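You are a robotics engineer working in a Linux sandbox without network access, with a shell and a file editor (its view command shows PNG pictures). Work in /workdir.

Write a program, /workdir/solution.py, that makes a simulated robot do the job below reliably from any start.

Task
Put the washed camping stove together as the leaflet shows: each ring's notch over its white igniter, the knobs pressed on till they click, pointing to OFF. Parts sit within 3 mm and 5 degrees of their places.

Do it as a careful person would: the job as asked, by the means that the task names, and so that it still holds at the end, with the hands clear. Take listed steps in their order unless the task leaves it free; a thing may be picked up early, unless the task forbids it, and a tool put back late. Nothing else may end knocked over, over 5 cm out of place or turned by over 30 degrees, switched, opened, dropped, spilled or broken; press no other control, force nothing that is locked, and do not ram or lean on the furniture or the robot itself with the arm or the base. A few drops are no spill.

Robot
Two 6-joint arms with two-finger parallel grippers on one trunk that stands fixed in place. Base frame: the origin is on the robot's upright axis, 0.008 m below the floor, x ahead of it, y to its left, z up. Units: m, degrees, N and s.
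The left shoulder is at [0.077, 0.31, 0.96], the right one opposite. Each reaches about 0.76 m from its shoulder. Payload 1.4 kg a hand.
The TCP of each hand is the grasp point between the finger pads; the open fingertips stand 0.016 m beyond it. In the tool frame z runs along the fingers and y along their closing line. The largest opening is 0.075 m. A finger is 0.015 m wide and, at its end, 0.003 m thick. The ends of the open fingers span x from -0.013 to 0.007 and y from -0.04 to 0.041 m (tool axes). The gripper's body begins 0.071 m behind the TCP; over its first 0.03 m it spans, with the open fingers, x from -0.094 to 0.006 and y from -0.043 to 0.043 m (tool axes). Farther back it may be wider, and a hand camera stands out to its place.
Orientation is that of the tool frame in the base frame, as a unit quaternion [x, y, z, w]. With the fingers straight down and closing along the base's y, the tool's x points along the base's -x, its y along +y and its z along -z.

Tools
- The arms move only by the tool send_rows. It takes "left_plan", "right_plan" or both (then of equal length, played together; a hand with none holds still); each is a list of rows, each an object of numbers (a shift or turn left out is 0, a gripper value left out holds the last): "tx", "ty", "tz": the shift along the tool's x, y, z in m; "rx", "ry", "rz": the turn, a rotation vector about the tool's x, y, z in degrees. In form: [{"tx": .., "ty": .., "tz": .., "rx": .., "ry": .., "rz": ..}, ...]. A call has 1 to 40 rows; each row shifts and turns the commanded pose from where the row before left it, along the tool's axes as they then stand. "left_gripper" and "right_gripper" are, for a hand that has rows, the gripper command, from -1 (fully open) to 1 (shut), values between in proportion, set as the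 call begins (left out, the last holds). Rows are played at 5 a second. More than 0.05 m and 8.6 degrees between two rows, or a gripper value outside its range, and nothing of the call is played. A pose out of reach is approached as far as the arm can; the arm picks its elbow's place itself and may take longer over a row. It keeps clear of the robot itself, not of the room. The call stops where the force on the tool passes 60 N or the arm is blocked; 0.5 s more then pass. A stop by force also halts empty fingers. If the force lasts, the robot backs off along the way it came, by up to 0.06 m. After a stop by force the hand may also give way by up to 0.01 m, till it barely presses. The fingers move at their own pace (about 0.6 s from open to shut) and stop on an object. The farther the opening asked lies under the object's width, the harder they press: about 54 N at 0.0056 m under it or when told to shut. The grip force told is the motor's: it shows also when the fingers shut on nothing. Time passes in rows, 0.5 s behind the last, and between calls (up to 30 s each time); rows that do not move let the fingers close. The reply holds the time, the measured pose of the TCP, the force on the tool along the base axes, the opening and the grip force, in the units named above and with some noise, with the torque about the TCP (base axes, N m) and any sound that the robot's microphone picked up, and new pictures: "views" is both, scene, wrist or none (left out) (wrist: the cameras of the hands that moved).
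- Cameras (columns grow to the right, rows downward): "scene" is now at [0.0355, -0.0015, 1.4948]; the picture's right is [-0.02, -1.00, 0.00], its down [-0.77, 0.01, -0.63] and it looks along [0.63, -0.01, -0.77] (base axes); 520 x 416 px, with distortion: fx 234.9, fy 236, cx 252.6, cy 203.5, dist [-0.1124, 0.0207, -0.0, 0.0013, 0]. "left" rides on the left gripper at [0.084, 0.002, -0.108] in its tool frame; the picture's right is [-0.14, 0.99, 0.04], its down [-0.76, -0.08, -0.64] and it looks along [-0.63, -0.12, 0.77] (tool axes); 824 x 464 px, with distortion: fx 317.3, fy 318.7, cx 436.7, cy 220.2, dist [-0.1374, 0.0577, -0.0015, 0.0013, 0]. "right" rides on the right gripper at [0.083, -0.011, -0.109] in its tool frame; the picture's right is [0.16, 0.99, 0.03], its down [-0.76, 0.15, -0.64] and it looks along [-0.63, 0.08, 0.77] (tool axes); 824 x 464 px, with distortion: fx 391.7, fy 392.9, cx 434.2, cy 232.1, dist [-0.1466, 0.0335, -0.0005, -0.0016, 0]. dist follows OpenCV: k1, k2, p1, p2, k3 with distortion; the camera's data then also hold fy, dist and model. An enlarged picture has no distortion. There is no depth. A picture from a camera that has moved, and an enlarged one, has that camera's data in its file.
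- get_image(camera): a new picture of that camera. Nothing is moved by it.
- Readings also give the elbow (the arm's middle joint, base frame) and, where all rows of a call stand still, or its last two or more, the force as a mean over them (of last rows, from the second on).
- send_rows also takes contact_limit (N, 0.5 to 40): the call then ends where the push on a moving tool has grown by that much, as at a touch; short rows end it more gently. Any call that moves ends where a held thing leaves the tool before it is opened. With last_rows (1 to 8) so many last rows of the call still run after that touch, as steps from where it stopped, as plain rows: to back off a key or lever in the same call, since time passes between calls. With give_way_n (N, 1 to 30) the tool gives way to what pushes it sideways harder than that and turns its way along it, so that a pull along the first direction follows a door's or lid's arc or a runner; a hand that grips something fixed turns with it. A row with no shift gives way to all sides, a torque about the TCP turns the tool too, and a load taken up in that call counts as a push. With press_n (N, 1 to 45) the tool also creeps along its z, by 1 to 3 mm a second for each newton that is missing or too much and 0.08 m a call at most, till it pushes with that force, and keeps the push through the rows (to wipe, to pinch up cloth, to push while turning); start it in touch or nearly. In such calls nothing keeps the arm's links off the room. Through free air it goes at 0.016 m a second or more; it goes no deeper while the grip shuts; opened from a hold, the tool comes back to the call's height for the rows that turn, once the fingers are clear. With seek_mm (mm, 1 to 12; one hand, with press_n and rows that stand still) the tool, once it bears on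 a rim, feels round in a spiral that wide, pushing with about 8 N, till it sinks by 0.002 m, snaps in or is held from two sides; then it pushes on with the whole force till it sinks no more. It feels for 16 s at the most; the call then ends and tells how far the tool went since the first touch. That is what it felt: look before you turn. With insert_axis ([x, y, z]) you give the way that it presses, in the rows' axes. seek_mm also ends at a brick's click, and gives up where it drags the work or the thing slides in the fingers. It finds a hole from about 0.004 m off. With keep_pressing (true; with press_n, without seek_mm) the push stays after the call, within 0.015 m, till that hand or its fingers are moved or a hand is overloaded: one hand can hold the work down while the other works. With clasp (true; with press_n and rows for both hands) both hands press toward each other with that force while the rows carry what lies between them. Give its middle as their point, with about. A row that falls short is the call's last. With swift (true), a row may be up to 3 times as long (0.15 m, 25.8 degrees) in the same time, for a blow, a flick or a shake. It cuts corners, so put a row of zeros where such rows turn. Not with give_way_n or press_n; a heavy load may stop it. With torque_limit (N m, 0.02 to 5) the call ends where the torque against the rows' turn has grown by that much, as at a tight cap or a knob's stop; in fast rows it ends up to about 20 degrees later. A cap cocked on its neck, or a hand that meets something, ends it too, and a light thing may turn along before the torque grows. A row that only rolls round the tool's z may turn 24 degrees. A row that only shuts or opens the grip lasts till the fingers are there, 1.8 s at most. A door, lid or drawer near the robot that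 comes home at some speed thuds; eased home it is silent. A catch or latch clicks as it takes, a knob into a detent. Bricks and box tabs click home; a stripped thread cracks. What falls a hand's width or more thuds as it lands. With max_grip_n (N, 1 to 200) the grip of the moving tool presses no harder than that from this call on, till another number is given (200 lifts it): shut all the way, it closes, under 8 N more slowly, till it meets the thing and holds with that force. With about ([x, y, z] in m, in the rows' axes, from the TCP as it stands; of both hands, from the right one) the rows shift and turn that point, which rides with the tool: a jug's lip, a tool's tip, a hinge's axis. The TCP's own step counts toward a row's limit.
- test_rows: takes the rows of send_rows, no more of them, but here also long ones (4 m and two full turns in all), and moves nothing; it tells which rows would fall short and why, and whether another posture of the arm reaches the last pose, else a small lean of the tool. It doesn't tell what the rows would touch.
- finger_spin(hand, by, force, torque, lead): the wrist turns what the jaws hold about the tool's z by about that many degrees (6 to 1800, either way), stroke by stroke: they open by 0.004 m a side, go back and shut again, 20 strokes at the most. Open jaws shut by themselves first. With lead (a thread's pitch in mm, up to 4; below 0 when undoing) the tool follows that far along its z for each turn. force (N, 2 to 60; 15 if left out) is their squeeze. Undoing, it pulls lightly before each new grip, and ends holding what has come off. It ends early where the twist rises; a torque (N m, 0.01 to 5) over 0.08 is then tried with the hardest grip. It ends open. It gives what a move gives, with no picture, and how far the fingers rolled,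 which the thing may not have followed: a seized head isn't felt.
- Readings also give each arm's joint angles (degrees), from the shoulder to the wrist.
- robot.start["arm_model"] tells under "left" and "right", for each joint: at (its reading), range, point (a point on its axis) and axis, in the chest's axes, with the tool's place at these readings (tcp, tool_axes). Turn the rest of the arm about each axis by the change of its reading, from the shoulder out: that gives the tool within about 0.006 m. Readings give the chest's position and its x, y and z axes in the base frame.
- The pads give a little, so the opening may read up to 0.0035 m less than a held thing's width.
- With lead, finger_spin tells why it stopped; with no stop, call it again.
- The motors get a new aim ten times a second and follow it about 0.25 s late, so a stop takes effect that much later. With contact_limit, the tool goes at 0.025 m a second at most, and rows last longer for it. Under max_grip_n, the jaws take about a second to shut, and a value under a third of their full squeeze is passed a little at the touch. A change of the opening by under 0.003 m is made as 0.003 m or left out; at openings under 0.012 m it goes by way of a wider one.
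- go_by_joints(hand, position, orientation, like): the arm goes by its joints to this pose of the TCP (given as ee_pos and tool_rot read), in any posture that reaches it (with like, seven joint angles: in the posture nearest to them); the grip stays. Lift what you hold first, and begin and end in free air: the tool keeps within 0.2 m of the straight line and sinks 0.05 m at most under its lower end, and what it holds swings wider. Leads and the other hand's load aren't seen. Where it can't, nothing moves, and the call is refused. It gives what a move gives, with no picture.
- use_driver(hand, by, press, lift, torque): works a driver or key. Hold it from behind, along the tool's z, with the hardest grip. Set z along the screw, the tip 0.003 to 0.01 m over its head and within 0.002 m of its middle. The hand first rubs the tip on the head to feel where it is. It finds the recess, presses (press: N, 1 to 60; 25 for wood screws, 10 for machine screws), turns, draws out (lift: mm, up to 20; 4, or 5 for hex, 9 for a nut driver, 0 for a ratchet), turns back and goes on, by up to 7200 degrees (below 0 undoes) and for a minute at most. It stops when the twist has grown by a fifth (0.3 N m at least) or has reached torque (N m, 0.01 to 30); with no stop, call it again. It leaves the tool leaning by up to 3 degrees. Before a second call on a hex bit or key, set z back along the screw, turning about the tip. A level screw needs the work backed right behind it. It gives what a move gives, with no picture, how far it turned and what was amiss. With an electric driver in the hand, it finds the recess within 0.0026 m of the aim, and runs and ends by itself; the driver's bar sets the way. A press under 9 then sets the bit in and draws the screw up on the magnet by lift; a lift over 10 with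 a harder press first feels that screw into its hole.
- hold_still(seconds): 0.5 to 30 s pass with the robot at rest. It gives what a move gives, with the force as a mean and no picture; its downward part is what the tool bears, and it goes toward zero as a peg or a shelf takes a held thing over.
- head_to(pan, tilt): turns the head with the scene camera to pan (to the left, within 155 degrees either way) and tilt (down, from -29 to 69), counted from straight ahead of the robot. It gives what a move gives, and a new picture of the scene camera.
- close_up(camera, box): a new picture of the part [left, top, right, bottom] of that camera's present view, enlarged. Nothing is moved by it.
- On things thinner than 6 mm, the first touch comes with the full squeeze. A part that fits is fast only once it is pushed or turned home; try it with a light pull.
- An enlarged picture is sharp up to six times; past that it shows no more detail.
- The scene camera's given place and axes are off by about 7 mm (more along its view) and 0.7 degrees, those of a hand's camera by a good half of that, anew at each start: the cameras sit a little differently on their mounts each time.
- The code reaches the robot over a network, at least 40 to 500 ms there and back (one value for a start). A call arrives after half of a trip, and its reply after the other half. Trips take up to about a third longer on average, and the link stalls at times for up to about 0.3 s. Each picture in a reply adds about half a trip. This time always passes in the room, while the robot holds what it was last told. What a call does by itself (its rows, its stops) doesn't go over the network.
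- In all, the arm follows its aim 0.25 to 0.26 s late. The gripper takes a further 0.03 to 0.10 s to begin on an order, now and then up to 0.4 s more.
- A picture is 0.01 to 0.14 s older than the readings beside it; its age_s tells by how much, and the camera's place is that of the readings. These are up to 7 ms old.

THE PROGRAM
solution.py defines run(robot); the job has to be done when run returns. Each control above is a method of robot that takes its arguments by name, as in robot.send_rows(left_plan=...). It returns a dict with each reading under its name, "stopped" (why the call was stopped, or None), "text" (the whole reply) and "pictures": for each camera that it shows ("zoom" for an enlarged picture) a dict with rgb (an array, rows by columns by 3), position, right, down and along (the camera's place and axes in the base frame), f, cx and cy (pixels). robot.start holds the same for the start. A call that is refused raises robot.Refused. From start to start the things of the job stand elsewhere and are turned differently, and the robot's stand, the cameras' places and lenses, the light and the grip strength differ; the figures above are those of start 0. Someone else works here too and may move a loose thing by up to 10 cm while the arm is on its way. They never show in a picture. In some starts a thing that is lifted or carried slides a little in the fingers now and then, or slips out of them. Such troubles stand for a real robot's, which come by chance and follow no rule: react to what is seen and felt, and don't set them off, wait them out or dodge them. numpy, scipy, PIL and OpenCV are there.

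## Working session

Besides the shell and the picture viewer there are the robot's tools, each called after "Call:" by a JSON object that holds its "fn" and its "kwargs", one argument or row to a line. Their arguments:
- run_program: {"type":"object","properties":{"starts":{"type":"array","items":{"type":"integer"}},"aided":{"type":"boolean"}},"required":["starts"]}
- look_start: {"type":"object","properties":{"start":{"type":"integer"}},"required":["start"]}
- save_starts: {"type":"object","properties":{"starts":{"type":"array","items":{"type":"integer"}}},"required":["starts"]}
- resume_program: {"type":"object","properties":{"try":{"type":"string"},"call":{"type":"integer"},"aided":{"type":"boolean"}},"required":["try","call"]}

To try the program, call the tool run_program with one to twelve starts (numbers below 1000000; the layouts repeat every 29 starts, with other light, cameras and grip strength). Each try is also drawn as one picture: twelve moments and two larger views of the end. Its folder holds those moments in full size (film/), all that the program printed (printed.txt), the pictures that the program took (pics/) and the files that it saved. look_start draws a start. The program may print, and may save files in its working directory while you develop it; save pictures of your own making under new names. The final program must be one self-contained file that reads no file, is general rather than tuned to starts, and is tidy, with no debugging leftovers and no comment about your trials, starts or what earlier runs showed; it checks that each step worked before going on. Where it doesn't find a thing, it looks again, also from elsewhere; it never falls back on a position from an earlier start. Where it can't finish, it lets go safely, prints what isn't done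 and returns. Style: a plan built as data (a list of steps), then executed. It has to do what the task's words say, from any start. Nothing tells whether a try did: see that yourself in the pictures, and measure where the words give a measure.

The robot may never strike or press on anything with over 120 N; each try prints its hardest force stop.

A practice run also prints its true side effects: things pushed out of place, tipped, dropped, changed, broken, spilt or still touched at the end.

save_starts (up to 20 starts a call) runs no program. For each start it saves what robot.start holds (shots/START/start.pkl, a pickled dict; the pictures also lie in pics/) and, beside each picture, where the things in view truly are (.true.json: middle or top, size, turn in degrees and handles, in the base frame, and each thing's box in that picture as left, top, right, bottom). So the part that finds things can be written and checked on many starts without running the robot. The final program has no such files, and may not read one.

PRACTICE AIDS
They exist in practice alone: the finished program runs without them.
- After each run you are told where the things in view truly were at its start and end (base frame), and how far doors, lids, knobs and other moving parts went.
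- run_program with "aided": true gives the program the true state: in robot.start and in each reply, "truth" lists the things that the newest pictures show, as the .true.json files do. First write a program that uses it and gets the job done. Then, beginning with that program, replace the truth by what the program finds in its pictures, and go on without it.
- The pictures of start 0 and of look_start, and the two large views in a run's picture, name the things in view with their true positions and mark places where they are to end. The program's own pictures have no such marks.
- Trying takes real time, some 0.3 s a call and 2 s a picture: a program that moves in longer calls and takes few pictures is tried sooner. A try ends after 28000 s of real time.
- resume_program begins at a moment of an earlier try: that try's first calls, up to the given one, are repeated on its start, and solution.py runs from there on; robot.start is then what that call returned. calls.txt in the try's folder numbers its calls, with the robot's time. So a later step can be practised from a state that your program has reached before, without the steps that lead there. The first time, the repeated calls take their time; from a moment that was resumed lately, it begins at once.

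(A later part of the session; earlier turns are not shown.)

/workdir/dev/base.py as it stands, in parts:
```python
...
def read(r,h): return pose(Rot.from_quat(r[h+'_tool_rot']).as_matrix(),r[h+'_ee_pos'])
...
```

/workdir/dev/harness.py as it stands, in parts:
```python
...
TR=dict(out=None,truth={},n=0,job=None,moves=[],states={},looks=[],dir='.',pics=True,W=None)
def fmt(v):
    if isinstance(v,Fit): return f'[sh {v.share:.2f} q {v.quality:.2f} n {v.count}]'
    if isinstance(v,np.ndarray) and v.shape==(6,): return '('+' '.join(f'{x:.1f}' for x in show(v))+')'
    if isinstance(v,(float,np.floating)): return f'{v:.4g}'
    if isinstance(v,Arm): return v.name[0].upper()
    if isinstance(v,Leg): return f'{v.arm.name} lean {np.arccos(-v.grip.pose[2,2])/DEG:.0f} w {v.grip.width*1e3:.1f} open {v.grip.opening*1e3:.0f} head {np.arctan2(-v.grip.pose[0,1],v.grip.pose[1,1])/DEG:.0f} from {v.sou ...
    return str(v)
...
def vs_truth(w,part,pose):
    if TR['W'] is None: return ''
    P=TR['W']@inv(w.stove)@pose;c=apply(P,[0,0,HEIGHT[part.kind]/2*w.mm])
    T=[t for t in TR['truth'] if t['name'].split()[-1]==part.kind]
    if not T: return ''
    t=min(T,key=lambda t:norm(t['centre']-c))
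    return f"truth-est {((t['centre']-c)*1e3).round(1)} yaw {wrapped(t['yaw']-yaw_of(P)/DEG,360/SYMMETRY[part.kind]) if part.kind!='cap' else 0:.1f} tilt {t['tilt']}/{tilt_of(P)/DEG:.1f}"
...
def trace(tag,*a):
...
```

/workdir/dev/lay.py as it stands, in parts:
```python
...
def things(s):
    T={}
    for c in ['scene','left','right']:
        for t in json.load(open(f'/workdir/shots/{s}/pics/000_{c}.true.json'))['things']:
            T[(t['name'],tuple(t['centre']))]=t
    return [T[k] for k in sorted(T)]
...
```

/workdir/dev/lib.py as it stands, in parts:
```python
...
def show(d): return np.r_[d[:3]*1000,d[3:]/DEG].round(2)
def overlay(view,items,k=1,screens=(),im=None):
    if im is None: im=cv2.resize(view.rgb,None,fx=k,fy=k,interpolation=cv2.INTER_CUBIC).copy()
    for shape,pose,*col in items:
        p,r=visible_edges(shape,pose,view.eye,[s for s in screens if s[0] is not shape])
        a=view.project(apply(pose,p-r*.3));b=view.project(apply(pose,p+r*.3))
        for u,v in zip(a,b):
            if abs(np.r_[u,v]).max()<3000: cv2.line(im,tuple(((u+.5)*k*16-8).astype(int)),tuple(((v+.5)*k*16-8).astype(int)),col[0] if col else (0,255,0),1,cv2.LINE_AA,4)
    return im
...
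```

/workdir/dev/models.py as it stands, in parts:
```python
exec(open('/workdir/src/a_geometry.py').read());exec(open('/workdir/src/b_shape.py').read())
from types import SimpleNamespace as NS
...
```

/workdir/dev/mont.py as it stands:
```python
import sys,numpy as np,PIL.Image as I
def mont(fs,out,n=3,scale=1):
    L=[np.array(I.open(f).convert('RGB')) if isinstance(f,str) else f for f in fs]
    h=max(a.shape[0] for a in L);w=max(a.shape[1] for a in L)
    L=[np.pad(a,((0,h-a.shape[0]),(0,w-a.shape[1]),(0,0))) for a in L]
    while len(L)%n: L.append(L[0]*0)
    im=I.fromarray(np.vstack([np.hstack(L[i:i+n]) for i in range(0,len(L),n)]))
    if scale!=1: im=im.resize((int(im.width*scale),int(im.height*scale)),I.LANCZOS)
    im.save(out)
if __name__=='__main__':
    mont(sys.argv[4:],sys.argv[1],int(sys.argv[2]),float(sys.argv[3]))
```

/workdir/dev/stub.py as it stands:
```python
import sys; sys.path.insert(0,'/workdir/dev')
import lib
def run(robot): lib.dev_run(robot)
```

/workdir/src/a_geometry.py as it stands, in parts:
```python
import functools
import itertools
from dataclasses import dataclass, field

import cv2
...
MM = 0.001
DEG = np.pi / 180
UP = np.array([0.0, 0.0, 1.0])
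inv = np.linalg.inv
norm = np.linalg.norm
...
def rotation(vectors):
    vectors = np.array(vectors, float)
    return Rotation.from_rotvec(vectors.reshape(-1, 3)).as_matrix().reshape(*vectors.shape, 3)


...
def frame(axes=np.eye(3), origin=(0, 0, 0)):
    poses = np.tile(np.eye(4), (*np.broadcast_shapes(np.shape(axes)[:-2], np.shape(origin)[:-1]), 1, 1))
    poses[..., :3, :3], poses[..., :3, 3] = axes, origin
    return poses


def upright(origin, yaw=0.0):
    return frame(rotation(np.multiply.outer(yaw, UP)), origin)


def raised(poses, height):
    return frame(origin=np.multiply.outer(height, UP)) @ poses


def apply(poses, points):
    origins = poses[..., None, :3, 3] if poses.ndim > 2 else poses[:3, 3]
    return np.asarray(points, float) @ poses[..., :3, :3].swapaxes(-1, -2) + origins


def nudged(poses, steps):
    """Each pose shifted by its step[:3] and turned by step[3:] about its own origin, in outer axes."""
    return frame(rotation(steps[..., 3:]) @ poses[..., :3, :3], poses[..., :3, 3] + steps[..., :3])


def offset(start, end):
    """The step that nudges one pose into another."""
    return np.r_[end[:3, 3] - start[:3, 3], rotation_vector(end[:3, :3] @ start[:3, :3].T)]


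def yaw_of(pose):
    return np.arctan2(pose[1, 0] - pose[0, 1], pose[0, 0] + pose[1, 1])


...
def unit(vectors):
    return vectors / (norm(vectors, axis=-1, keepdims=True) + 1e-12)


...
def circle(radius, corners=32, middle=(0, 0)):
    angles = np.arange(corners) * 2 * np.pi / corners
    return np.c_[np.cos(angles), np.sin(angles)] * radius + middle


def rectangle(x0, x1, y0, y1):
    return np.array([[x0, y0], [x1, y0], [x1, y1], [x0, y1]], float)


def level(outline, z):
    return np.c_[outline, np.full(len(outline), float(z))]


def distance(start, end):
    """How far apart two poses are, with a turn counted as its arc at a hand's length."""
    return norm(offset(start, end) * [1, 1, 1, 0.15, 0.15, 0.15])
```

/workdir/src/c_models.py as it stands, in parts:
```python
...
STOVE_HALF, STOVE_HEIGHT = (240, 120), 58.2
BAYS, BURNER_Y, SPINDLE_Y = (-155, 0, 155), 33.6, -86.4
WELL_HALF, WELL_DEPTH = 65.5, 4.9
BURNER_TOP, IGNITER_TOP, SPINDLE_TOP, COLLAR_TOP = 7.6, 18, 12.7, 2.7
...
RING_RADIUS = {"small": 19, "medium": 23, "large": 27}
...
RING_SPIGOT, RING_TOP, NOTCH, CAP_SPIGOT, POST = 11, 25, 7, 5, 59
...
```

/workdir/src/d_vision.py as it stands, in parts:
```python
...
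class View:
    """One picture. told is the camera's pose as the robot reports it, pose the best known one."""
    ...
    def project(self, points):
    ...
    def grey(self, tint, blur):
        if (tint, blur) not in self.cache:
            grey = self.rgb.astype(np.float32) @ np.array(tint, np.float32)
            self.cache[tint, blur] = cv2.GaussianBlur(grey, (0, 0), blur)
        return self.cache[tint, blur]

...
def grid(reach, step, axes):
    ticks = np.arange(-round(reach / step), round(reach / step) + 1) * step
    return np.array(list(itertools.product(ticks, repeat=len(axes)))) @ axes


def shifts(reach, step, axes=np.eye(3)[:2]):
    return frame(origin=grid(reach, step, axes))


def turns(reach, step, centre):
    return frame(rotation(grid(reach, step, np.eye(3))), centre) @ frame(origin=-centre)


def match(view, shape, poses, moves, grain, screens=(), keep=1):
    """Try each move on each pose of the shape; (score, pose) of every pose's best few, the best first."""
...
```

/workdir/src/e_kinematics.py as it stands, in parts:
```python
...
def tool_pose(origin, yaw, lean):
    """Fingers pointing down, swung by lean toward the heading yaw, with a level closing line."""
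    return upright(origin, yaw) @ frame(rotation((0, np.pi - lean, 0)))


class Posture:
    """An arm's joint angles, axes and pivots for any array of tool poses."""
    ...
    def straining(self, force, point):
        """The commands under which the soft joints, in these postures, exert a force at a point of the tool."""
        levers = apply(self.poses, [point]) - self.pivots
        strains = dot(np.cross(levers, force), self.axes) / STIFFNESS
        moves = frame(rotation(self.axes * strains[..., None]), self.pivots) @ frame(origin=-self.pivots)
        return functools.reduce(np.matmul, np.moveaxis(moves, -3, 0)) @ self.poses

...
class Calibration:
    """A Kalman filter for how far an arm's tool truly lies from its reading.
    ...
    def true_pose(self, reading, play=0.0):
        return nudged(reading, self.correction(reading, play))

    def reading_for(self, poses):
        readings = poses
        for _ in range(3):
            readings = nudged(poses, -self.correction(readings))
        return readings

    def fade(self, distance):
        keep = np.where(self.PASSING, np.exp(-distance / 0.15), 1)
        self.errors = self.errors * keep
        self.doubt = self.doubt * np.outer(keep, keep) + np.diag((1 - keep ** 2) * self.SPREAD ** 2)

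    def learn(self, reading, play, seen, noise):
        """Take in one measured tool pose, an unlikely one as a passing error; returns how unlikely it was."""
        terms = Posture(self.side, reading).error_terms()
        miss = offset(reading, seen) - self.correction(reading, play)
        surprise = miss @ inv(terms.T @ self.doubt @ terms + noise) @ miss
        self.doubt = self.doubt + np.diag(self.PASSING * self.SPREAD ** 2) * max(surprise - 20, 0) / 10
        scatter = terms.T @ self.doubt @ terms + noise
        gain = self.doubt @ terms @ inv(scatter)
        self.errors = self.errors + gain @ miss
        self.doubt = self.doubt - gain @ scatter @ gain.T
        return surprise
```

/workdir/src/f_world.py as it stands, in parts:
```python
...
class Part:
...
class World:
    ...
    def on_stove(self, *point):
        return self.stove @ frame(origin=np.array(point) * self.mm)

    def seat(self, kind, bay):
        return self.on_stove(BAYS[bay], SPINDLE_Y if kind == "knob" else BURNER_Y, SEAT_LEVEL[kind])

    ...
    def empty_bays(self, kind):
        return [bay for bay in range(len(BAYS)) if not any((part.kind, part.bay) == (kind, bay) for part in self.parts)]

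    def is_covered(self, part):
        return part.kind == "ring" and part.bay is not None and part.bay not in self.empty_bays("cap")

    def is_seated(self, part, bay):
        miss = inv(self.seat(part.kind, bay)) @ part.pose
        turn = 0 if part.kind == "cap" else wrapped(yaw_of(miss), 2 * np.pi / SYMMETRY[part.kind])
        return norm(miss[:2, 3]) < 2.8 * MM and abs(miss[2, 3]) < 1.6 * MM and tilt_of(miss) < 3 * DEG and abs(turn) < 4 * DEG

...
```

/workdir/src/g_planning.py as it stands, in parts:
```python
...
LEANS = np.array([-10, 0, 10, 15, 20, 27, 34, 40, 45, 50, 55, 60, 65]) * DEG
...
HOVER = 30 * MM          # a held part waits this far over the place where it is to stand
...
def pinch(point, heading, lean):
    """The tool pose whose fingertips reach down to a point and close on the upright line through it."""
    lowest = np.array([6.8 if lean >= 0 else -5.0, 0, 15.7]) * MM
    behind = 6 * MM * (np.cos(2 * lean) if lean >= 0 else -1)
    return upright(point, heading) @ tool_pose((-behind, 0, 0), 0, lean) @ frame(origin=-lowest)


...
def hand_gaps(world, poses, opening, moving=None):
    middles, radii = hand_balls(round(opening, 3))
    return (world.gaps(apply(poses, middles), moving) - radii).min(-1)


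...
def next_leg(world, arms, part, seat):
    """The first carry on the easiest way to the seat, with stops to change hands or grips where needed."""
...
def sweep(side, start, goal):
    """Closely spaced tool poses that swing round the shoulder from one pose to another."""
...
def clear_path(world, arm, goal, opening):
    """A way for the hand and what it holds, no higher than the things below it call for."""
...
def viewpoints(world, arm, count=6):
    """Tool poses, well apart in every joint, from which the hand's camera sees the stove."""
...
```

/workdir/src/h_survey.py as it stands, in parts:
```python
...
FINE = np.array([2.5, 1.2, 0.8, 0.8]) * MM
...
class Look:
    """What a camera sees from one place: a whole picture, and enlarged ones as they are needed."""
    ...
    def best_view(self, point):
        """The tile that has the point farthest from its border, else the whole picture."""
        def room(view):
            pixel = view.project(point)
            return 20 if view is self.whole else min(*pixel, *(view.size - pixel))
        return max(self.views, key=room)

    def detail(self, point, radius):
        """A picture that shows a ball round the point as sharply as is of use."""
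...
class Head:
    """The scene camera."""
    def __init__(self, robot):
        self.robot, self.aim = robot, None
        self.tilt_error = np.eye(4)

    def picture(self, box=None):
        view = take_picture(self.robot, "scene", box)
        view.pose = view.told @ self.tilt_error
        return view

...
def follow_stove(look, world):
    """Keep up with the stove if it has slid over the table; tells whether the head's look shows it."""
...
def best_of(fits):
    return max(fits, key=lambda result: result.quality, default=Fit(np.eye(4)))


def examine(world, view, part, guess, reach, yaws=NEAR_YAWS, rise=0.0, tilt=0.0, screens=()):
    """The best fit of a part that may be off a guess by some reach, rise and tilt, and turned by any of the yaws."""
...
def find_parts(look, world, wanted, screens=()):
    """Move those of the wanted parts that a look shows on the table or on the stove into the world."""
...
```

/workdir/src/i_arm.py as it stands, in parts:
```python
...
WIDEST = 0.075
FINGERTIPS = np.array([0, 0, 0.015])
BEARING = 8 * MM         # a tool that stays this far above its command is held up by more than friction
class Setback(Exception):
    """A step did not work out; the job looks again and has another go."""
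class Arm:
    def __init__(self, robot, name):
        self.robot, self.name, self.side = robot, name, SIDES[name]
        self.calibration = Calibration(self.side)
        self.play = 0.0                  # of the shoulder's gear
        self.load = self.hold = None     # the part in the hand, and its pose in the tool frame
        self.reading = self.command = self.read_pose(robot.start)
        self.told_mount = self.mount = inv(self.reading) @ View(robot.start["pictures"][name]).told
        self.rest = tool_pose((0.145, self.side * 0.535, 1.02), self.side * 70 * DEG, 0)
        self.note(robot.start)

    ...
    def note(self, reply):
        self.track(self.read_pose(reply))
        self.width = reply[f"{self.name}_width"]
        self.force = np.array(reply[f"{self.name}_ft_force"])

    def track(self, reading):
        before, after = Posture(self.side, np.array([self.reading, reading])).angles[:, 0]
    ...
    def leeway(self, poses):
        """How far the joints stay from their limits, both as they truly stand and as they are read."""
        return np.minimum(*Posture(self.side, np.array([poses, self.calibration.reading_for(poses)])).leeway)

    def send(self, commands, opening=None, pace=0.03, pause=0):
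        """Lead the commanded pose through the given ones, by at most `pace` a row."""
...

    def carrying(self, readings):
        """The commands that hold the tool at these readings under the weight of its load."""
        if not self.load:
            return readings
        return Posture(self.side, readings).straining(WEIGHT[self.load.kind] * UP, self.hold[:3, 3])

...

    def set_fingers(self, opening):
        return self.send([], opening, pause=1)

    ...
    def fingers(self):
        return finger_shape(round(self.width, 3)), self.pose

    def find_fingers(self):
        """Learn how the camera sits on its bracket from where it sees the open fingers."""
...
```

```bash
cd /workdir && python - <<'E'
p='/workdir/src/i_arm.py';s=open(p).read()
def sub(a,b):
    global s
    assert a in s,a;s=s.replace(a,b)
sub('''        self.load = self.hold = None     # the part in the hand, and its pose in the tool frame
''','''        self.load = self.hold = None     # the part in the hand, and its pose in the tool frame
        self.weight = 0.0                # of that part
        self.sounds = []
''')
sub('''        self.force = np.array(reply[f"{self.name}_ft_force"])
''','''        self.force = np.array(reply[f"{self.name}_ft_force"])
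        self.sounds += re.findall(r"\\w+", str(reply.get("heard") or ""))
''')
i=s.index('    def carrying(');j=s.index('    def set_fingers')
s=s[:i]+'''    def carrying(self, readings, relief=0.0):
        """The commands that hold the tool at these readings under the weight of its load, less a relief."""
        if not self.load:
            return readings
        return Posture(self.side, readings).straining((self.weight - relief) * UP, self.hold[:3, 3])

    @property
    def lag(self):
        """How far the tool stays above the place where its command would hold it in free air."""
        return (self.carrying(self.reading) - self.command)[2, 3]

    def weigh(self, trust):
        """Correct the weight of a freely hanging load by how far the arm sags."""
        if self.load:
            give = (self.carrying(self.reading) - self.carrying(self.reading, 1.0))[2, 3]
            usual = WEIGHT[self.load.kind]
            self.weight = np.clip(self.weight - trust * self.lag / give, 0.4 * usual, 2 * usual)

    def follow(self, path, opening=None, pace=0.03):
        self.send(self.carrying(self.calibration.reading_for(np.array(path))), opening, pace, pause=1)

    def rise(self, height):
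        self.follow([self.pose, raised(self.pose, height)], pace=0.01)

    def settle(self, goal, tolerance, tries=6):
        """Work the soft joints toward a pose till the tool is over it; its height matters less."""
        for _ in range(tries):
            miss = offset(self.pose, goal)
            if norm(miss[:2]) < tolerance and abs(miss[2]) < 3 * MM and norm(miss[3:]) < 0.8 * DEG:
                break
            if distance(self.carrying(self.reading), self.command) > 0.05:
                raise Setback(f"something holds the {self.name} hand back")
            miss[2] *= abs(miss[2]) > 2 * MM
            self.send([nudged(self.command, miss)], pace=0.008)
            self.weigh(0.2)

    def lower(self, goal, stride):
        """Go down to a pose in strides, till the tool is there or bears on something; returns the height left."""
        miss = goal[:3, 3] - self.pose[:3, 3]
        for _ in range(20):
            if miss[2] > -0.8 * MM or self.lag > 2 * BEARING:
                break
            self.send([frame(origin=[*miss[:2], np.clip(miss[2], -stride, -2 * MM)]) @ self.command], pace=0.008)
            before, miss = miss, goal[:3, 3] - self.pose[:3, 3]
            trace("down", offset(goal, self.pose), self.lag)  #DEV
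            if miss[2] - before[2] < 0.7 * MM and (self.lag > BEARING or self.force[2] > 4):
                break
        return -miss[2]

    def pushing(self, force, reading):
        return Posture(self.side, reading).straining(force, FINGERTIPS)

    def press(self, force):
        """Push straight down on whatever the tool bears on; with no force, just relax."""
        self.send([self.pushing(-force * UP, self.reading)], pace=0.02)

    def rub(self, goal):
        """Circle over a pose with the load barely bearing, so that a part which rests on a rim drops in."""
        middle = frame(origin=(goal - self.pose)[:3, 3] * [1, 1, 0]) @ self.carrying(self.reading, 1.0)
        spiral = np.tile(level(circle(1, 8), 0), (3, 1)) * np.linspace(3 * MM, 7 * MM, 24)[:, None]
        self.send([middle, *frame(origin=spiral) @ middle, middle], pace=0.008)

    def drag(self, way):
        """Slide what the fingers hold along the table, pulling only as hard as it takes."""
        start, force, come = self.reading, 3.0, 0.0
        for _ in range(30):
            if come > norm(way) or force > 25:
                break
            self.send([self.pushing(force * unit(way), frame(origin=come * unit(way)) @ start)], pace=0.008)
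            before, come = come, (self.reading - start)[:3, 3] @ unit(way)
            force += np.clip(1 - (come - before) / (3 * MM), -1, 1) * 1.5
            trace("drag", force, come)  #DEV
        self.press(0)

'''+s[j:]
open(p,'w').write(s)
p='/workdir/src/a_geometry.py';s=open(p).read();sub("import itertools\n","import itertools\nimport re\n");open(p,'w').write(s)
p='/workdir/src/g_planning.py';s=open(p).read()
s+='''

def lookouts(world, arm):
    """Tool poses from which the hand's camera overlooks its side of the table, and behind things."""
    shoulder = upright(SHOULDER * [1, arm.side, 0], arm.side * np.array([25, -5, -35]) * DEG)
    return [swing @ tool_pose((out, 0, world.table + 0.26), 0, lean * DEG)
            for swing in shoulder for out, lean in ((0.27, 0), (0.5, 22))]
'''
open(p,'w').write(s)
E
cat > src/j_job.py <<'E'
# ---------------------------------------------------------------- the job

HEAD_AIMS = ((5, 56), (25, 52), (-20, 52), (0, 42), (0, 66))
USUAL_HEIGHT = 0.795     # of a stove's top on a table; only the first guess at its distance
ENTRY = {"ring": RING_SPIGOT, "cap": CAP_SPIGOT, "support": WELL_DEPTH, "knob": SPINDLE_TOP - COLLAR_TOP}
EASY_REACH = 0.675       # from a shoulder's axis to a burner
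MOST_DRAWN = 0.040       # the stove stays this near to where it stood
KNOB_FORCES = (8, 14, 20, 25, 30, 34, 38, 42, 46)


class Job:
    def __init__(self, robot):
        self.head = Head(robot)
        self.arms = [Arm(robot, name) for name in SIDES]
        self.aims = list(HEAD_AIMS)
        self.world = self.stove_home = self.taken_at = None
        self.calibrated = self.surveyed = False
        self.missing = [Part(kind, size) for kind in ("ring", "cap") for size in RING_RADIUS]
        self.missing += [Part(kind) for kind in ("support", "knob") for _ in BAYS]

    # ---- moving about

    def park(self, busy=None):
        for arm in self.arms:
            if arm is not busy and distance(arm.reading, arm.rest) > 0.05:
                goal = arm.calibration.true_pose(arm.rest)
                if self.world:
                    self.travel(arm, goal)
                else:
                    arm.follow(sweep(arm.side, arm.pose, goal))

    def travel(self, arm, goal, opening=None):
        self.surveyed = False
        arm.follow(clear_path(self.world, arm, goal, opening or arm.width), opening)

    # ---- getting to know the place

    def find_stove(self):
        self.park()
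        for aim in HEAD_AIMS:
            look = self.head.look(aim, USUAL_HEIGHT - STOVE_HEIGHT * MM)
            self.world = find_stove(look, USUAL_HEIGHT)
            if self.world:
                camera = look.whole.pose
                levelled = nudged(camera, np.r_[0, 0, 0, np.cross(self.world.stove[:3, 2], UP)])
                self.head.tilt_error, self.head.eye = inv(look.whole.told) @ levelled, look.whole.eye
                self.world.stove = levelled @ inv(camera) @ self.world.stove
                self.aims.sort(key=lambda other: other != aim)
                return
        raise Setback("the stove is not in sight")

    def sight_stove(self, arm, view):
        """Where the stove shows in a hand camera's picture, searched as widely as the arm may be off."""
        world, centre = self.world, arm.pose[:3, 3]
        screens = [arm.fingers(), *world.screens()]

        def fit_from(start, reaches):
            return fit([view], world.shape(), world.stove, [0.02] * 3 + [0.1] * 3, np.array(reaches) * MM,
                       screens, frame(origin=centre), start)

        if view.eye[2] < world.stove[2, 3] + 35 * MM:
            return None
        best = fit_from(None, [4, 2, 1, 1])
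        for turn, step in ((2, 2),) if self.calibrated else ((2, 2), (7.5, 2.5)):
            if best.share < 0.75:
                poses = turns(turn * DEG, step * DEG, centre) @ world.stove
                matches = match(view, world.shape(), poses, shifts(18 * MM, 3 * MM), 2 * MM, screens)
                fits = [fit_from(pose, [8, 6, 4, 4, 2, 2, 1, 1]) for _, pose in matches[:8]]
                best = max([result for result in fits if result.count > 70] + [best], key=lambda result: result.share)
        trace("stove", arm, best, offset(arm.pose, world.stove @ inv(best.pose) @ arm.pose), [view], screens)  #DEV
        return best if best.share > 0.7 and best.count > 40 else None

    def calibrate(self):
        """Look at the stove with each hand from several sides, to learn the arms' errors and the stove's size."""
        world, sightings = self.world, []
        for arm in self.arms:
            mounted, count = False, 0
            self.park(arm)
            for pose in viewpoints(world, arm):
                self.travel(arm, pose, WIDEST)
                mounted = mounted or arm.find_fingers()
                result = mounted and self.sight_stove(arm, arm.picture())
                if result:
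                    tool, noise = inv(result.pose) @ arm.pose, 2 * result.doubt
                    sightings.append((arm, arm.reading, arm.play, tool @ arm.mount, noise))
                    arm.calibration.learn(arm.reading, arm.play, world.stove @ tool, noise)
                    count += 1
            if count < 3:
                raise Setback(f"the {arm.name} hand's camera does not make out the stove")
        stove, scale, eye = world.stove, world.scale, self.head.eye

        def misfit(factor):
            world.stove, world.scale = frame(stove[:3, :3], eye + (stove[:3, 3] - eye) * factor), scale * factor
            total = 0
            for arm in self.arms:
                arm.calibration = Calibration(arm.side)
            for arm, reading, play, camera, noise in sightings:
                arm.calibration.fade(0.3)
                seen = world.stove @ frame(camera[:3, :3], camera[:3, 3] * factor) @ inv(arm.mount)
                total += np.log(20 + arm.calibration.learn(reading, play, seen, noise))
            return total

        misfit(min(np.arange(0.93, 1.07, 0.001), key=misfit))
        self.calibrated, self.stove_home = True, world.stove
        trace("scale", self)  #DEV

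    def is_there(self, look, part):
        """Whether the head sees a part where it was last known; if so, its pose is brought up to date."""
        world, point = self.world, part.pose[:3, 3]
        result = examine(world, look.best_view(point), part, part.pose, 3 * MM)
        if result.quality < 0.6 or part.kind == "ring":
            result = examine(world, look.detail(point, 1.7 * part.radius * world.mm), part, part.pose, 4 * MM)
        trace("still", str(part), result, offset(part.pose, result.pose))  #DEV
        if result.quality > 0.6 and (part.bay is None or norm(offset(part.pose, result.pose)[:3]) > 2.5 * MM):
            part.pose = result.pose
            return part.bay is None or world.is_seated(part, part.bay)
        return result.quality > 0.6

    def survey(self):
        """Look over the table with the hands out of the way, and find anew whatever is not where it was."""
        world = self.world
        self.park()
        look = self.head.look(self.aims[0], world.table)
        if not follow_stove(look, world):
            raise Setback("the stove is not in sight")
        for part in sorted(world.parts, key=lambda part: -KINDS.index(part.kind)):
            if not world.is_covered(part) and not self.is_there(look, part):
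                world.parts.remove(part)
                self.missing.append(part)
                part.bay = None
        if self.missing:
            find_parts(look, world, self.missing)
        if world.extent is None:
            corners = apply(world.stove, level(rectangle(-240, 240, -120, 120), 0) * world.mm)
            world.extent = np.vstack([corners] + [apply(part.pose, level(part.outline, 0) * world.mm)
                                                  for part in world.parts])
        self.surveyed = True
        trace("survey", self)  #DEV

    def search(self, kind):
        """Look for missing parts from elsewhere: with the head turned, then with each hand."""
        def looks():
            for aim in self.aims[1:]:
                yield self.head.look(aim, self.world.table), ()
            for arm in self.arms:
                self.park(arm)
                for pose in lookouts(self.world, arm):
                    self.travel(arm, pose, WIDEST)
                    yield self.look(arm), [arm.fingers()]

        for look, screens in looks():
            find_parts(look, self.world, self.missing, screens)
            if not any(part.kind == kind for part in self.missing):
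                return
        raise Setback("not in sight: " + ", ".join(map(str, self.missing)))

    # ---- looking with a hand

    def look(self, arm):
        """A look from the hand; where it shows the stove, it also tells where the hand is."""
        look = Look(arm)
        result = self.sight_stove(arm, look.whole)
        if result:
            seen = self.world.stove @ inv(result.pose) @ arm.pose
            trace("surprise",  #DEV
            arm.calibration.learn(arm.reading, arm.play, seen, 2 * result.doubt)
            )  #DEV
            look.whole.pose = arm.pose @ arm.mount
        return look

    def spot(self, arm, part, reach, tilt=0.0):
        """Measure where a standing part is, with the hand's camera."""
        view = self.look(arm).whole
        result = examine(self.world, view, part, part.pose, reach, rise=4 * MM, tilt=tilt + DEG / 2, screens=[arm.fingers()])
        trace("spot", self, arm, part, result, [view])  #DEV
        if result.quality < 0.55:
            raise Setback(f"the {part} is not where it was")
        part.pose = result.pose

    def check_hold(self, arm):
        """Measure how the part lies in the fingers, between which it may have slid or swivelled."""
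        world, part = self.world, arm.load
        part.pose = arm.pose @ arm.hold
        middle = apply(part.pose, (0, 0, HEIGHT[part.kind] / 2 * world.mm))
        view = self.look(arm).detail(middle, 1.5 * part.radius * world.mm)
        shape, screens = world.shape(part), [arm.fingers(), *world.screens(part)]
        pads, guess = arm.pose @ frame(origin=(0, 0, 0.01)), arm.pose @ arm.hold

        def fit_from(pose):
            return fit([view], shape, pose, [1 * MM, 0.5 * MM, 1 * MM, 1 * DEG, 3 * DEG, 1 * DEG], FINE, screens, pads)

        result = fit_from(guess)
        if result.share < 0.8:
            swivels = pads @ frame(rotation(grid(40 * DEG, 2 * DEG, np.eye(3)[1:2]))) @ inv(pads) @ guess
            matches = match(view, shape, swivels, shifts(12 * MM, 1.5 * MM, pads[:3, [0, 2]].T), 0.6 * MM, screens)
            result = best_of([result, *(fit_from(pose) for _, pose in matches[:6])])
        trace("hold", self, arm, part, result, [view])  #DEV
        if result.quality < 0.45:
            raise Setback(f"the {part} is not seen in the fingers")
        part.pose, arm.hold = result.pose, inv(arm.pose) @ result.pose

    # ---- carrying

    def close_on(self, arm, width, thing):
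        arm.set_fingers(0)
        trace("width", arm.width, width)  #DEV
        if not -4 * MM < arm.width - width < 1.5 * MM:
            raise Setback(f"the fingers have not closed squarely on the {thing}")

    def take(self, part, leg):
        arm, grip = leg.arm, leg.grip
        reach = inv(part.pose) @ leg.source @ grip.pose
        self.park(arm)
        self.travel(arm, raised(part.pose @ reach, HOVER), grip.opening)
        self.spot(arm, part, 10 * MM)
        arm.settle(raised(part.pose @ reach, 18 * MM), 1.5 * MM)
        if arm.lower(part.pose @ reach, 10 * MM) > 3 * MM:
            raise Setback(f"the fingers don't get down to the {part}")
        self.spot(arm, part, 4 * MM)
        arm.settle(part.pose @ reach, 1.5 * MM)
        self.close_on(arm, grip.width, part)
        hold = inv(arm.pose) @ part.pose @ reach @ inv(grip.pose)
        hold[1, 3] = 0
        arm.load, arm.hold, arm.weight, arm.sounds = part, hold, WEIGHT[part.kind], []
        self.taken_at = arm.pose, arm.pose @ hold
        arm.rise(HOVER)
        arm.weigh(1)
        arm.settle(raised(self.taken_at[0], HOVER), 5 * MM, tries=2)
        self.check_hold(arm)

    def can_stand(self, arm, goal):
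        """Whether the hand can bring its load to a pose, the way that it now lies in the fingers."""
        tool = goal @ inv(arm.hold)
        return arm.leeway(tool) > -2 * DEG and hand_gaps(self.world, tool, arm.width, arm.load) > -3 * MM

    def insert(self, arm, part, seat):
        entry = ENTRY[part.kind] * self.world.mm
        above = raised(seat, entry + 5 * MM)
        for _ in range(4):
            for _ in range(3):
                if not self.can_stand(arm, seat):
                    raise Setback(f"the {part} has slid too far in the fingers")
                arm.settle(above @ inv(arm.hold), 1 * MM)
                before = arm.pose @ arm.hold
                self.check_hold(arm)
                if distance(before, part.pose) < 2 * MM:
                    break
            arm.settle(above @ inv(arm.hold), 0.8 * MM)
            if arm.lower(seat @ inv(arm.hold), 3 * MM) > entry / 3:
                arm.rub(seat @ inv(arm.hold))
                trace("seek", offset(seat, arm.pose @ arm.hold))  #DEV
                arm.lower(seat @ inv(arm.hold), 3 * MM)
            self.check_hold(arm)
            foot = apply(inv(seat) @ part.pose, level(part.outline, 0) * self.world.mm)
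            trace("foot", foot[:, 2].max(), offset(seat, part.pose))  #DEV
            if foot[:, 2].max() < 0.7 * entry:
                return
            arm.follow([arm.pose, raised(above, 3 * MM) @ inv(arm.hold)], pace=0.01)
        raise Setback(f"the {part} does not go into its place")

    def click(self, arm):
        """Press the knob in the fingers down, harder and harder till it is heard to snap on."""
        for force in KNOB_FORCES:
            arm.press(force)
            trace("press", force, arm.force, arm.sounds)  #DEV
            if {"snap", "click"} & set(arm.sounds):
                arm.press(force / 3)
                return True
        return False

    def release(self, arm, opening):
        arm.press(0)
        arm.set_fingers(opening)
        arm.load = None
        arm.rise(HOVER)

    def stand(self, part, leg):
        """Carry the part to the end of a leg and leave it there; a knob must have clicked on its spindle."""
        arm, goal = leg.arm, leg.goal
        if not self.can_stand(arm, goal):
            raise Setback(f"the {part} has slid too far in the fingers")
        self.travel(arm, raised(goal, HOVER) @ inv(arm.hold))
        self.check_hold(arm)
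        if leg.last:
            self.insert(arm, part, goal)
            if part.kind == "knob" and not self.click(arm):
                raise Setback("the knob does not click")
        elif arm.lower(raised(goal, -1 * MM) @ inv(arm.hold), 10 * MM) > 6 * MM:
            raise Setback(f"something is in the way of the {part}")
        self.release(arm, leg.grip.opening)
        part.pose = goal
        self.spot(arm, part, 5 * MM, tilt=3 * DEG)

    def fit_part(self, part, bay):
        world = self.world
        for _ in range(4):
            leg = next_leg(world, self.arms, part, world.seat(part.kind, bay))
            if leg is None:
                break
            trace("leg", str(part), bay, leg)  #DEV
            part.tries += 1
            self.take(part, leg)
            self.stand(part, leg)
            if leg.last:  #DEV
                trace("seated", str(part), offset(leg.goal, part.pose), world.is_seated(part, bay))  #DEV
            if world.is_seated(part, bay):
                part.bay = bay
                return
            part.tries -= not leg.last
        part.tries += 1
        raise Setback(f"the {part} can't be brought to its place")

    def fit_all(self, kind):
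        world = self.world
        loose = [part for part in world.parts if part.kind == kind and part.bay is None]
        if not loose:
            return self.search(kind)
        loose.sort(key=lambda part: -part.pose[1, 3])
        bays = [world.sizes.index(part.size) if part.size else bay for part, bay in zip(loose, world.empty_bays(kind))]
        for part, bay in sorted(zip(loose, bays), key=lambda pair: (pair[0].tries, pair[0].pose[0, 3])):
            self.fit_part(part, bay)

    def let_go(self):
        """Put whatever is still in a hand back where it was taken, and lift the hands clear."""
        for arm in self.arms:
            if arm.load:
                arm.rise(HOVER)
            if arm.load and arm.width > 3 * MM:
                tool, place = self.taken_at
                tool = place @ inv(arm.hold) if self.can_stand(arm, place) else tool
                self.travel(arm, raised(tool, HOVER))
                arm.lower(raised(tool, -2 * MM), 6 * MM)
            if distance(arm.reading, arm.rest) > 0.05:
                self.release(arm, min(arm.width + 8 * MM, WIDEST))

    # ---- bringing the burners within reach

    def overreach(self):
        """The bay whose burner is farthest from its nearer arm, that arm, and the way to draw the stove."""
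        ways = np.array([[(SHOULDER * [1, arm.side, 0] - self.world.seat("ring", bay)[:3, 3]) * [1, 1, 0]
                          for arm in self.arms] for bay in range(len(BAYS))])
        bay = norm(ways, axis=2).min(1).argmax()
        nearer = norm(ways[bay], axis=1).argmin()
        allowed = MOST_DRAWN - norm(offset(self.stove_home, self.world.stove)[:3])
        length = min(norm(ways[bay, nearer]) - EASY_REACH, allowed)
        return bay, self.arms[nearer], unit(ways[bay, nearer]) * max(length, 0)

    def is_in_reach(self):
        return norm(self.overreach()[2]) < 8 * MM

    def draw_stove(self):
        """Slide the stove a little nearer by one of its bare spindles."""
        bay, arm, way = self.overreach()
        spindle = self.world.on_stove(BAYS[bay], SPINDLE_Y, COLLAR_TOP + 1.5)[:3, 3]
        tools = np.array([pinch(spindle, np.arctan2(-way[1], -way[0]), lean) for lean in LEANS])
        tool = tools[np.argmax(arm.leeway(raised(tools, HOVER)) > 3 * DEG)]
        self.park(arm)
        self.travel(arm, raised(tool, HOVER), 22 * MM)
        self.look(arm)
        arm.settle(raised(tool, 16 * MM), 1.5 * MM)
        arm.lower(tool, 8 * MM)
        self.close_on(arm, SPINDLE_WIDTH * self.world.mm, "spindle")
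        arm.drag(way)
        self.release(arm, 22 * MM)


# ---------------------------------------------------------------- the plan

@dataclass(frozen=True)
class Step:
    name: str
    act: object
    is_done: object
    tries: int


def fitting(name, kind):
    return Step(name, lambda job: job.fit_all(kind), lambda job: not job.world.empty_bays(kind), 14)


PREPARATION = [
    Step("find the stove", Job.find_stove, lambda job: job.world is not None, 3),
    Step("learn the arms' errors", Job.calibrate, lambda job: job.calibrated, 3),
    Step("look over the table with the hands clear", Job.survey, lambda job: job.surveyed, 70),
    Step("bring the burners within reach", Job.draw_stove, Job.is_in_reach, 5),
]
ASSEMBLY = [
    fitting("seat the rings with their notches over the igniters", "ring"),
    fitting("put the caps on the rings", "cap"),
    fitting("set the pan supports into the wells", "support"),
    fitting("press the knobs on, pointing to OFF", "knob"),
]
PLAN = PREPARATION + ASSEMBLY


def run(robot):
    """Always take the first step of the plan that is not done; after any move, that is a new look."""
    job, taken, upset = Job(robot), [], False
    while step := next((step for step in PLAN if not step.is_done(job)), None):
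        if taken.count(step) >= step.tries:
            print("Not done:", "; ".join(step.name for step in ASSEMBLY if not (job.world and step.is_done(job))))
            return
        taken.append(step)
        try:
            step.act(job)
        except (Setback, robot.Refused) as setback:
            trace("SETBACK", setback)  #DEV
            print(f"{step.name}: {setback}")
            for _ in range(3):
                try:
                    job.let_go()
                    break
                except Setback as setback:
                    trace("SETBACK", setback)  #DEV
            job.surveyed = False
    print("The stove is put together.")
E
sed -i 's/^WELL_HALF, WELL_DEPTH = 65.5, 4.9/WELL_HALF, WELL_DEPTH, SPINDLE_WIDTH = 65.5, 4.9, 7/' src/c_models.py
sed -i 's/        self.tilt_error = np.eye(4)/        self.tilt_error, self.eye = np.eye(4), None/' src/h_survey.py
grep -E "^6[0-2] " runs/019_start21/trace.txt | cut -c1-120; cp dev/stub.py solution.py; cd dev; python - <<'E'
from lib import *
# robustness of examine on recorded hand views
rng=np.random.default_rng(0);t=time.time();n=0
for l in looks('01[47]_start[02]',lambda l:l['tag']=='spot'):
    if l['run']=='017_start21': continue
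    w,p=l['world'],l['part'];r=examine(w,l['view'],p,p.pose,10*MM,rise=4*MM,tilt=DEG/2,screens=[l['fingers']])
    g=nudged(r.pose,np.r_[rng.uniform(-6,6,2)*MM,rng.uniform(-3,3)*MM,0,0,rng.uniform(-2,2)*DEG]);r2=examine(w,l['view'],p,g,10*MM,rise=4*MM,tilt=DEG/2,screens=[l['fingers']]);n+=2
    if r.quality<.7 or r2.quality<r.quality-.1: print(l['run'],l['n'],p,fmt(r),fmt(r2),show(offset(r.pose,r2.pose)))
print(n,(time.time()-t)/n)
E
```

```text
60   . R 1 lag (3.0 -0.9 -0.3 -0.2 -0.3 -0.3) F [-4. -2. -0.] w 0.0218   
61   . R 1 lag (2.0 -0.2 -1.1 -0.3 -0.1 -0.3) F [-2. -1.  0.] w 0.0058 {'right_gripper': 1.0}  
62 stove R [sh 0.87 q 0.76 n 213] (0.1 -0.2 0.2 0.0 -0.0 -0.0)
62 surprise 0.7429
014_start25 197 large cap [sh 0.68 q 0.57 n 47] [sh 0.68 q 0.59 n 47] [ 2.5   0.15 -1.    0.48 -0.3   1.78]
014_start25 324 support [sh 0.77 q 0.67 n 97] [sh 0.77 q 0.67 n 97] [-0.01  0.   -0.    0.    0.01  0.  ]
014_start25 410 knob [sh 0.25 q 0.15 n 18] [sh 0.28 q 0.24 n 20] [ 7.08  4.19 -1.89  0.06  0.09  9.59]
017_start0 106 medium ring [sh 0.12 q 0.07 n 12] [sh 0.15 q 0.09 n 14] [ 9.85 -9.3   4.17  0.29  0.36 -4.81]
017_start0 120 medium ring [sh 0.20 q 0.14 n 17] [sh 0.25 q 0.17 n 21] [ 4.67  0.01 -0.81 -0.17  0.26  1.25]
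017_start0 133 medium ring [sh 0.28 q 0.19 n 24] [sh 0.32 q 0.19 n 27] [-2.21 -0.81  0.17  0.01  0.36 -2.13]
017_start0 162 small cap [sh 0.91 q 0.79 n 60] [sh 0.66 q 0.53 n 45] [-5.92  9.17  4.22 -0.99 -0.36 -1.71]
017_start0 168 small cap [sh 0.87 q 0.69 n 58] [sh 0.70 q 0.54 n 47] [-8.   11.4   2.84 -1.04 -0.65 -0.45]
017_start0 183 small cap [sh 0.78 q 0.70 n 51] [sh 0.69 q 0.58 n 45] [-0.43 -5.28  1.95  0.4   1.07 -0.43]
017_start0 187 small cap [sh 0.70 q 0.56 n 43] [sh 0.65 q 0.54 n 41] [ 0.56 -0.48 -0.31 -0.18 -0.39  1.07]
017_start0 193 small cap [sh 0.44 q 0.31 n 26] [sh 0.48 q 0.40 n 27] [12.13 -9.25  1.39 -0.07  0.24 -1.73]
017_start0 210 medium cap [sh 0.32 q 0.20 n 20] [sh 0.81 q 0.71 n 50] [ 2.51  1.41  4.69 -0.45 -1.53 -1.35]
017_start0 220 medium cap [sh 0.71 q 0.57 n 46] [sh 0.69 q 0.57 n 44] [ 1.69 -0.14 -0.68 -0.13 -0.49 -0.16]
017_start0 225 medium cap [sh 0.43 q 0.22 n 27] [sh 0.45 q 0.24 n 28] [ 3.93 -0.82 -0.82  0.03 -0.48  0.32]
017_start0 382 knob [sh 0.82 q 0.70 n 49] [sh 0.82 q 0.70 n 49] [ 0.01  0.04  0.01  0.09 -0.03  0.13]
017_start24 80 small ring [sh 0.80 q 0.70 n 69] [sh 0.80 q 0.70 n 69] [ 0.66 -0.49 -0.1   0.05 -0.17 -0.62]
017_start24 132 medium ring [sh 0.23 q 0.15 n 26] [sh 0.25 q 0.15 n 28] [ 0.84  0.11 -0.37  0.09 -0.01  0.11]
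017_start24 148 medium ring [sh 0.27 q 0.16 n 32] [sh 0.24 q 0.14 n 28] [ 4.29  2.22 -1.77  0.56 -0.73 -5.88]
017_start24 180 medium cap [sh 0.67 q 0.52 n 46] [sh 0.68 q 0.53 n 47] [ 0.24 -0.38 -0.16 -0.13 -0.11 -0.13]
017_start24 199 large cap [sh 0.64 q 0.48 n 44] [sh 0.64 q 0.48 n 44] [ 2.29 -0.23 -1.02 -0.23 -0.25 -1.29]
017_start24 222 medium cap [sh 0.67 q 0.51 n 46] [sh 1.00 q 0.84 n 69] [ 3.54 -5.55 -2.56  0.82  1.13 -1.94]
017_start24 233 medium cap [sh 0.66 q 0.51 n 45] [sh 0.97 q 0.81 n 67] [ 4.25 -5.94 -2.93  0.15  1.18  1.36]
017_start24 351 knob [sh 0.22 q 0.15 n 15] [sh 0.92 q 0.86 n 55] [ 8.1  -6.74  6.41  0.04 -0.94  1.25]
017_start24 360 knob [sh 0.25 q 0.18 n 17] [sh 0.93 q 0.88 n 54] [ 9.5  -4.51  4.09 -0.13 -0.99  8.81]
017_start24 369 knob [sh 0.21 q 0.16 n 14] [sh 0.90 q 0.85 n 54] [ 8.18 -6.64  6.29  0.01 -1.1   2.72]
234 0.0858365674304147
```

```bash
cd /workdir && sed -i 's/SPINDLE_WIDTH = 65.5, 4.9, 7/SPINDLE_WIDTH = 65.5, 4.9, 6/' src/c_models.py && cd dev && python - <<'E'
from lib import *
W={('014_start25',197),('017_start0',162),('017_start0',187),('017_start0',220),('017_start24',180),('017_start24',199),('017_start24',222),('017_start0',168),('017_start0',183)};ims=[]
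for l in looks('01[47]_start[02]',lambda l:l['tag']=='spot' and l['n'] in [n for _,n in W]):
    if (l['run'],l['n']) not in W: continue
    w,p,v=l['world'],l['part'],l['view'];r=examine(w,v,p,p.pose,10*MM,rise=4*MM,tilt=DEG/2,screens=[l['fingers']])
    TR['W'],TR['truth']=l['W'],l['truth'];print(l['run'],l['n'],fmt(r),show(offset(p.pose,r.pose)),vs_truth(w,p,r.pose))
    im=overlay(v,[(w.shape(p),r.pose)],screens=[l['fingers']]);c=np.clip(v.project(r.pose[:3,3]).astype(int),[170,110],v.size-[170,110]);ims.append(im[c[1]-110:c[1]+110,c[0]-170:c[0]+170])
mont(ims,'/workdir/v/a.png',3)
E
```

```text
014_start25 197 [sh 0.68 q 0.57 n 47] [-8.2  -1.22  2.84 -0.35 -1.11  0.  ] truth-est [ 8.2  1.1 -2.7] yaw 0.0 tilt 0/1.3
017_start0 162 [sh 0.91 q 0.79 n 60] [-0.07 -5.06  1.43  0.01  0.07  0.  ] truth-est [-2.2  3.   0.9] yaw 0.0 tilt 0/0.1
017_start0 168 [sh 0.87 q 0.69 n 58] [-0.68  0.52  0.04  0.43  0.16 -0.  ] truth-est [-1.6  2.6  1. ] yaw 0.0 tilt 0/0.5
017_start0 183 [sh 0.78 q 0.70 n 51] [ 1.73 -1.42  1.71 -0.44  0.24 -0.  ] truth-est [-5.7 -4.3 -2. ] yaw 0.0 tilt 0/0.5
017_start0 187 [sh 0.70 q 0.56 n 43] [-6.38  4.84  0.48 -0.49 -0.78  0.01] truth-est [ 0.8 -9.2 -2.4] yaw 0.0 tilt 0/1.1
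017_start0 220 [sh 0.71 q 0.57 n 46] [-3.98  1.17  2.89 -0.21 -0.54  0.  ] truth-est [ 4.  -1.6 -3. ] yaw 0.0 tilt 0/0.5
017_start24 180 [sh 0.67 q 0.52 n 46] [-1.64  4.68  0.78 -0.59 -0.22  0.01] truth-est [ -1.4 -10.8   0.3] yaw 0.0 tilt 0/1.8
017_start24 199 [sh 0.64 q 0.48 n 44] [-9.64  1.71  3.62 -0.03 -0.68 -0.  ] truth-est [ 9.  -1.3 -3.9] yaw 0.0 tilt 0/0.8
017_start24 222 [sh 0.67 q 0.51 n 46] [-0.14  8.18 -6.57  0.76 -1.54 -0.  ] truth-est [-1.7 -7.4  6.9] yaw 0.0 tilt 0/1.6
```

View /workdir/v/a.png

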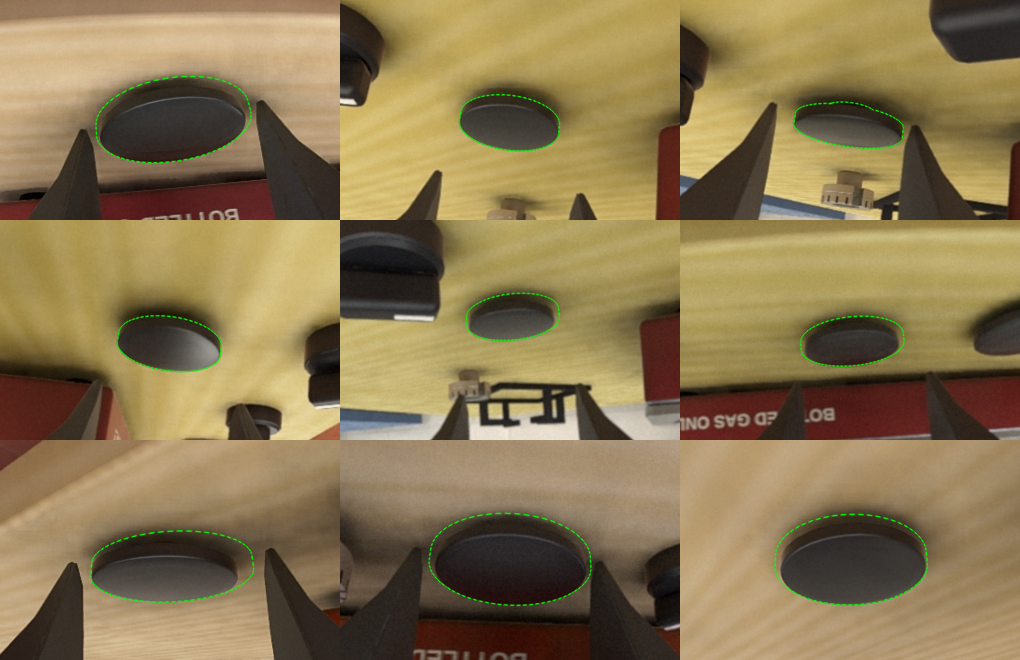

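```bash
cd /workdir/dev && cat > b1.py <<'E'
from lib import *
import lib
def ex(l,g): return examine(l['world'],l['view'],l['part'],g,10*MM,rise=4*MM,tilt=DEG/2,screens=[l['fingers']])
def pert(rng,P,k=1): return upright(P[:3,3]+np.r_[rng.uniform(-7,7,2)*MM*k,rng.uniform(-3,3)*MM],yaw_of(P)+rng.uniform(-2,2)*DEG)
def build(pat):
    rng=np.random.default_rng(0);L=[]
    for l in looks(pat,lambda l:l['tag']=='spot'):
        r=best_of([ex(l,pert(rng,l['guess'],.5)) for _ in range(4)]+[examine(l['world'],l['view'],l['part'],l['pose'],1*MM,rise=2*MM,tilt=DEG,screens=[l['fingers']])])
        l['view'].cache={}
        if r.share>.8: l['best']=r.pose;L.append(l)
    pickle.dump(L,open('/tmp/b1.pkl','wb'));print(len(L))
def bench(name):
    L=pickle.load(open('/tmp/b1.pkl','rb'));rng=np.random.default_rng(1);bad={k:[] for k in KINDS};Q={k:[] for k in KINDS};t=time.time()
    for l in L:
        for _ in range(3):
            r=ex(l,pert(rng,l['best']));ok=norm(offset(r.pose,l['best'])[:3])<1.5*MM;bad[l['kind']].append(not ok)
            if ok:Q[l['kind']].append(r.quality)
        l['view'].cache={}
    print(name,{k:f'{sum(v)}/{len(v)} q{np.percentile(Q[k],[2,50]).round(2)}' for k,v in bad.items()},round(time.time()-t))
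if __name__=='__main__':
    build('01[47]_start*');bench('base')
    for a,b,c in ((0,0.12,20),(0.8,0.05,20),(0.8,.1,20)):
        def slopes(self,tint,blur):
            if ("slopes", tint, blur) not in self.cache:
                g=self.grey(tint, blur);s = np.dstack(np.gradient(g-a*self.grey(tint,3*blur))[::-1])
                self.cache["slopes", tint, blur] = s / np.hypot(norm(s, axis=2), b*(g+c) / blur)[..., None]
            return self.cache["slopes", tint, blur]
        View.slopes=slopes;bench((a,b,c))
E
python b1.py
```

```text
0 notch 100 [sh 0.87 q 0.68 n 100] [sh 0.50 q 0.36 n 63]
0 notch 100 [sh 0.87 q 0.69 n 100] [sh 0.50 q 0.35 n 62]
0 notch 100 [sh 0.87 q 0.68 n 100] [sh 0.47 q 0.33 n 59]
0 notch 100 [sh 0.87 q 0.68 n 100] [sh 0.43 q 0.30 n 54]
0 notch 100 [sh 0.88 q 0.69 n 101] [sh 0.52 q 0.36 n 65]
115
0 notch 100 [sh 0.87 q 0.68 n 100] [sh 0.49 q 0.34 n 61]
0 notch 100 [sh 0.88 q 0.69 n 101] [sh 0.50 q 0.36 n 63]
0 notch 100 [sh 0.88 q 0.69 n 101] [sh 0.50 q 0.35 n 63]
base {'ring': '0/108 q[0.69 0.85]', 'cap': '7/63 q[0.7  0.82]', 'support': '1/93 q[0.74 0.89]', 'knob': '2/81 q[0.7  0.89]'} 28
0 notch 100 [sh 0.87 q 0.53 n 100] [sh 0.49 q 0.26 n 61]
0 notch 100 [sh 0.88 q 0.53 n 101] [sh 0.50 q 0.27 n 63]
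0 notch 100 [sh 0.88 q 0.54 n 101] [sh 0.50 q 0.27 n 63]
(0, 0.12, 20) {'ring': '0/108 q[0.48 0.69]', 'cap': '3/63 q[0.52 0.7 ]', 'support': '1/93 q[0.67 0.81]', 'knob': '2/81 q[0.58 0.78]'} 28
0 notch 100 [sh 0.87 q 0.67 n 100] [sh 0.49 q 0.33 n 61]
0 notch 100 [sh 0.88 q 0.67 n 101] [sh 0.50 q 0.34 n 63]
0 notch 100 [sh 0.88 q 0.68 n 101] [sh 0.50 q 0.34 n 63]
(0.8, 0.05, 20) {'ring': '0/108 q[0.66 0.82]', 'cap': '0/63 q[0.61 0.76]', 'support': '1/93 q[0.72 0.86]', 'knob': '2/81 q[0.66 0.83]'} 28
0 notch 100 [sh 0.87 q 0.49 n 100] [sh 0.49 q 0.23 n 61]
0 notch 100 [sh 0.88 q 0.49 n 101] [sh 0.50 q 0.24 n 63]
0 notch 100 [sh 0.88 q 0.49 n 101] [sh 0.50 q 0.24 n 63]
(0.8, 0.1, 20) {'ring': '1/108 q[0.47 0.65]', 'cap': '0/63 q[0.4  0.58]', 'support': '1/93 q[0.59 0.73]', 'knob': '2/81 q[0.49 0.67]'} 27
```

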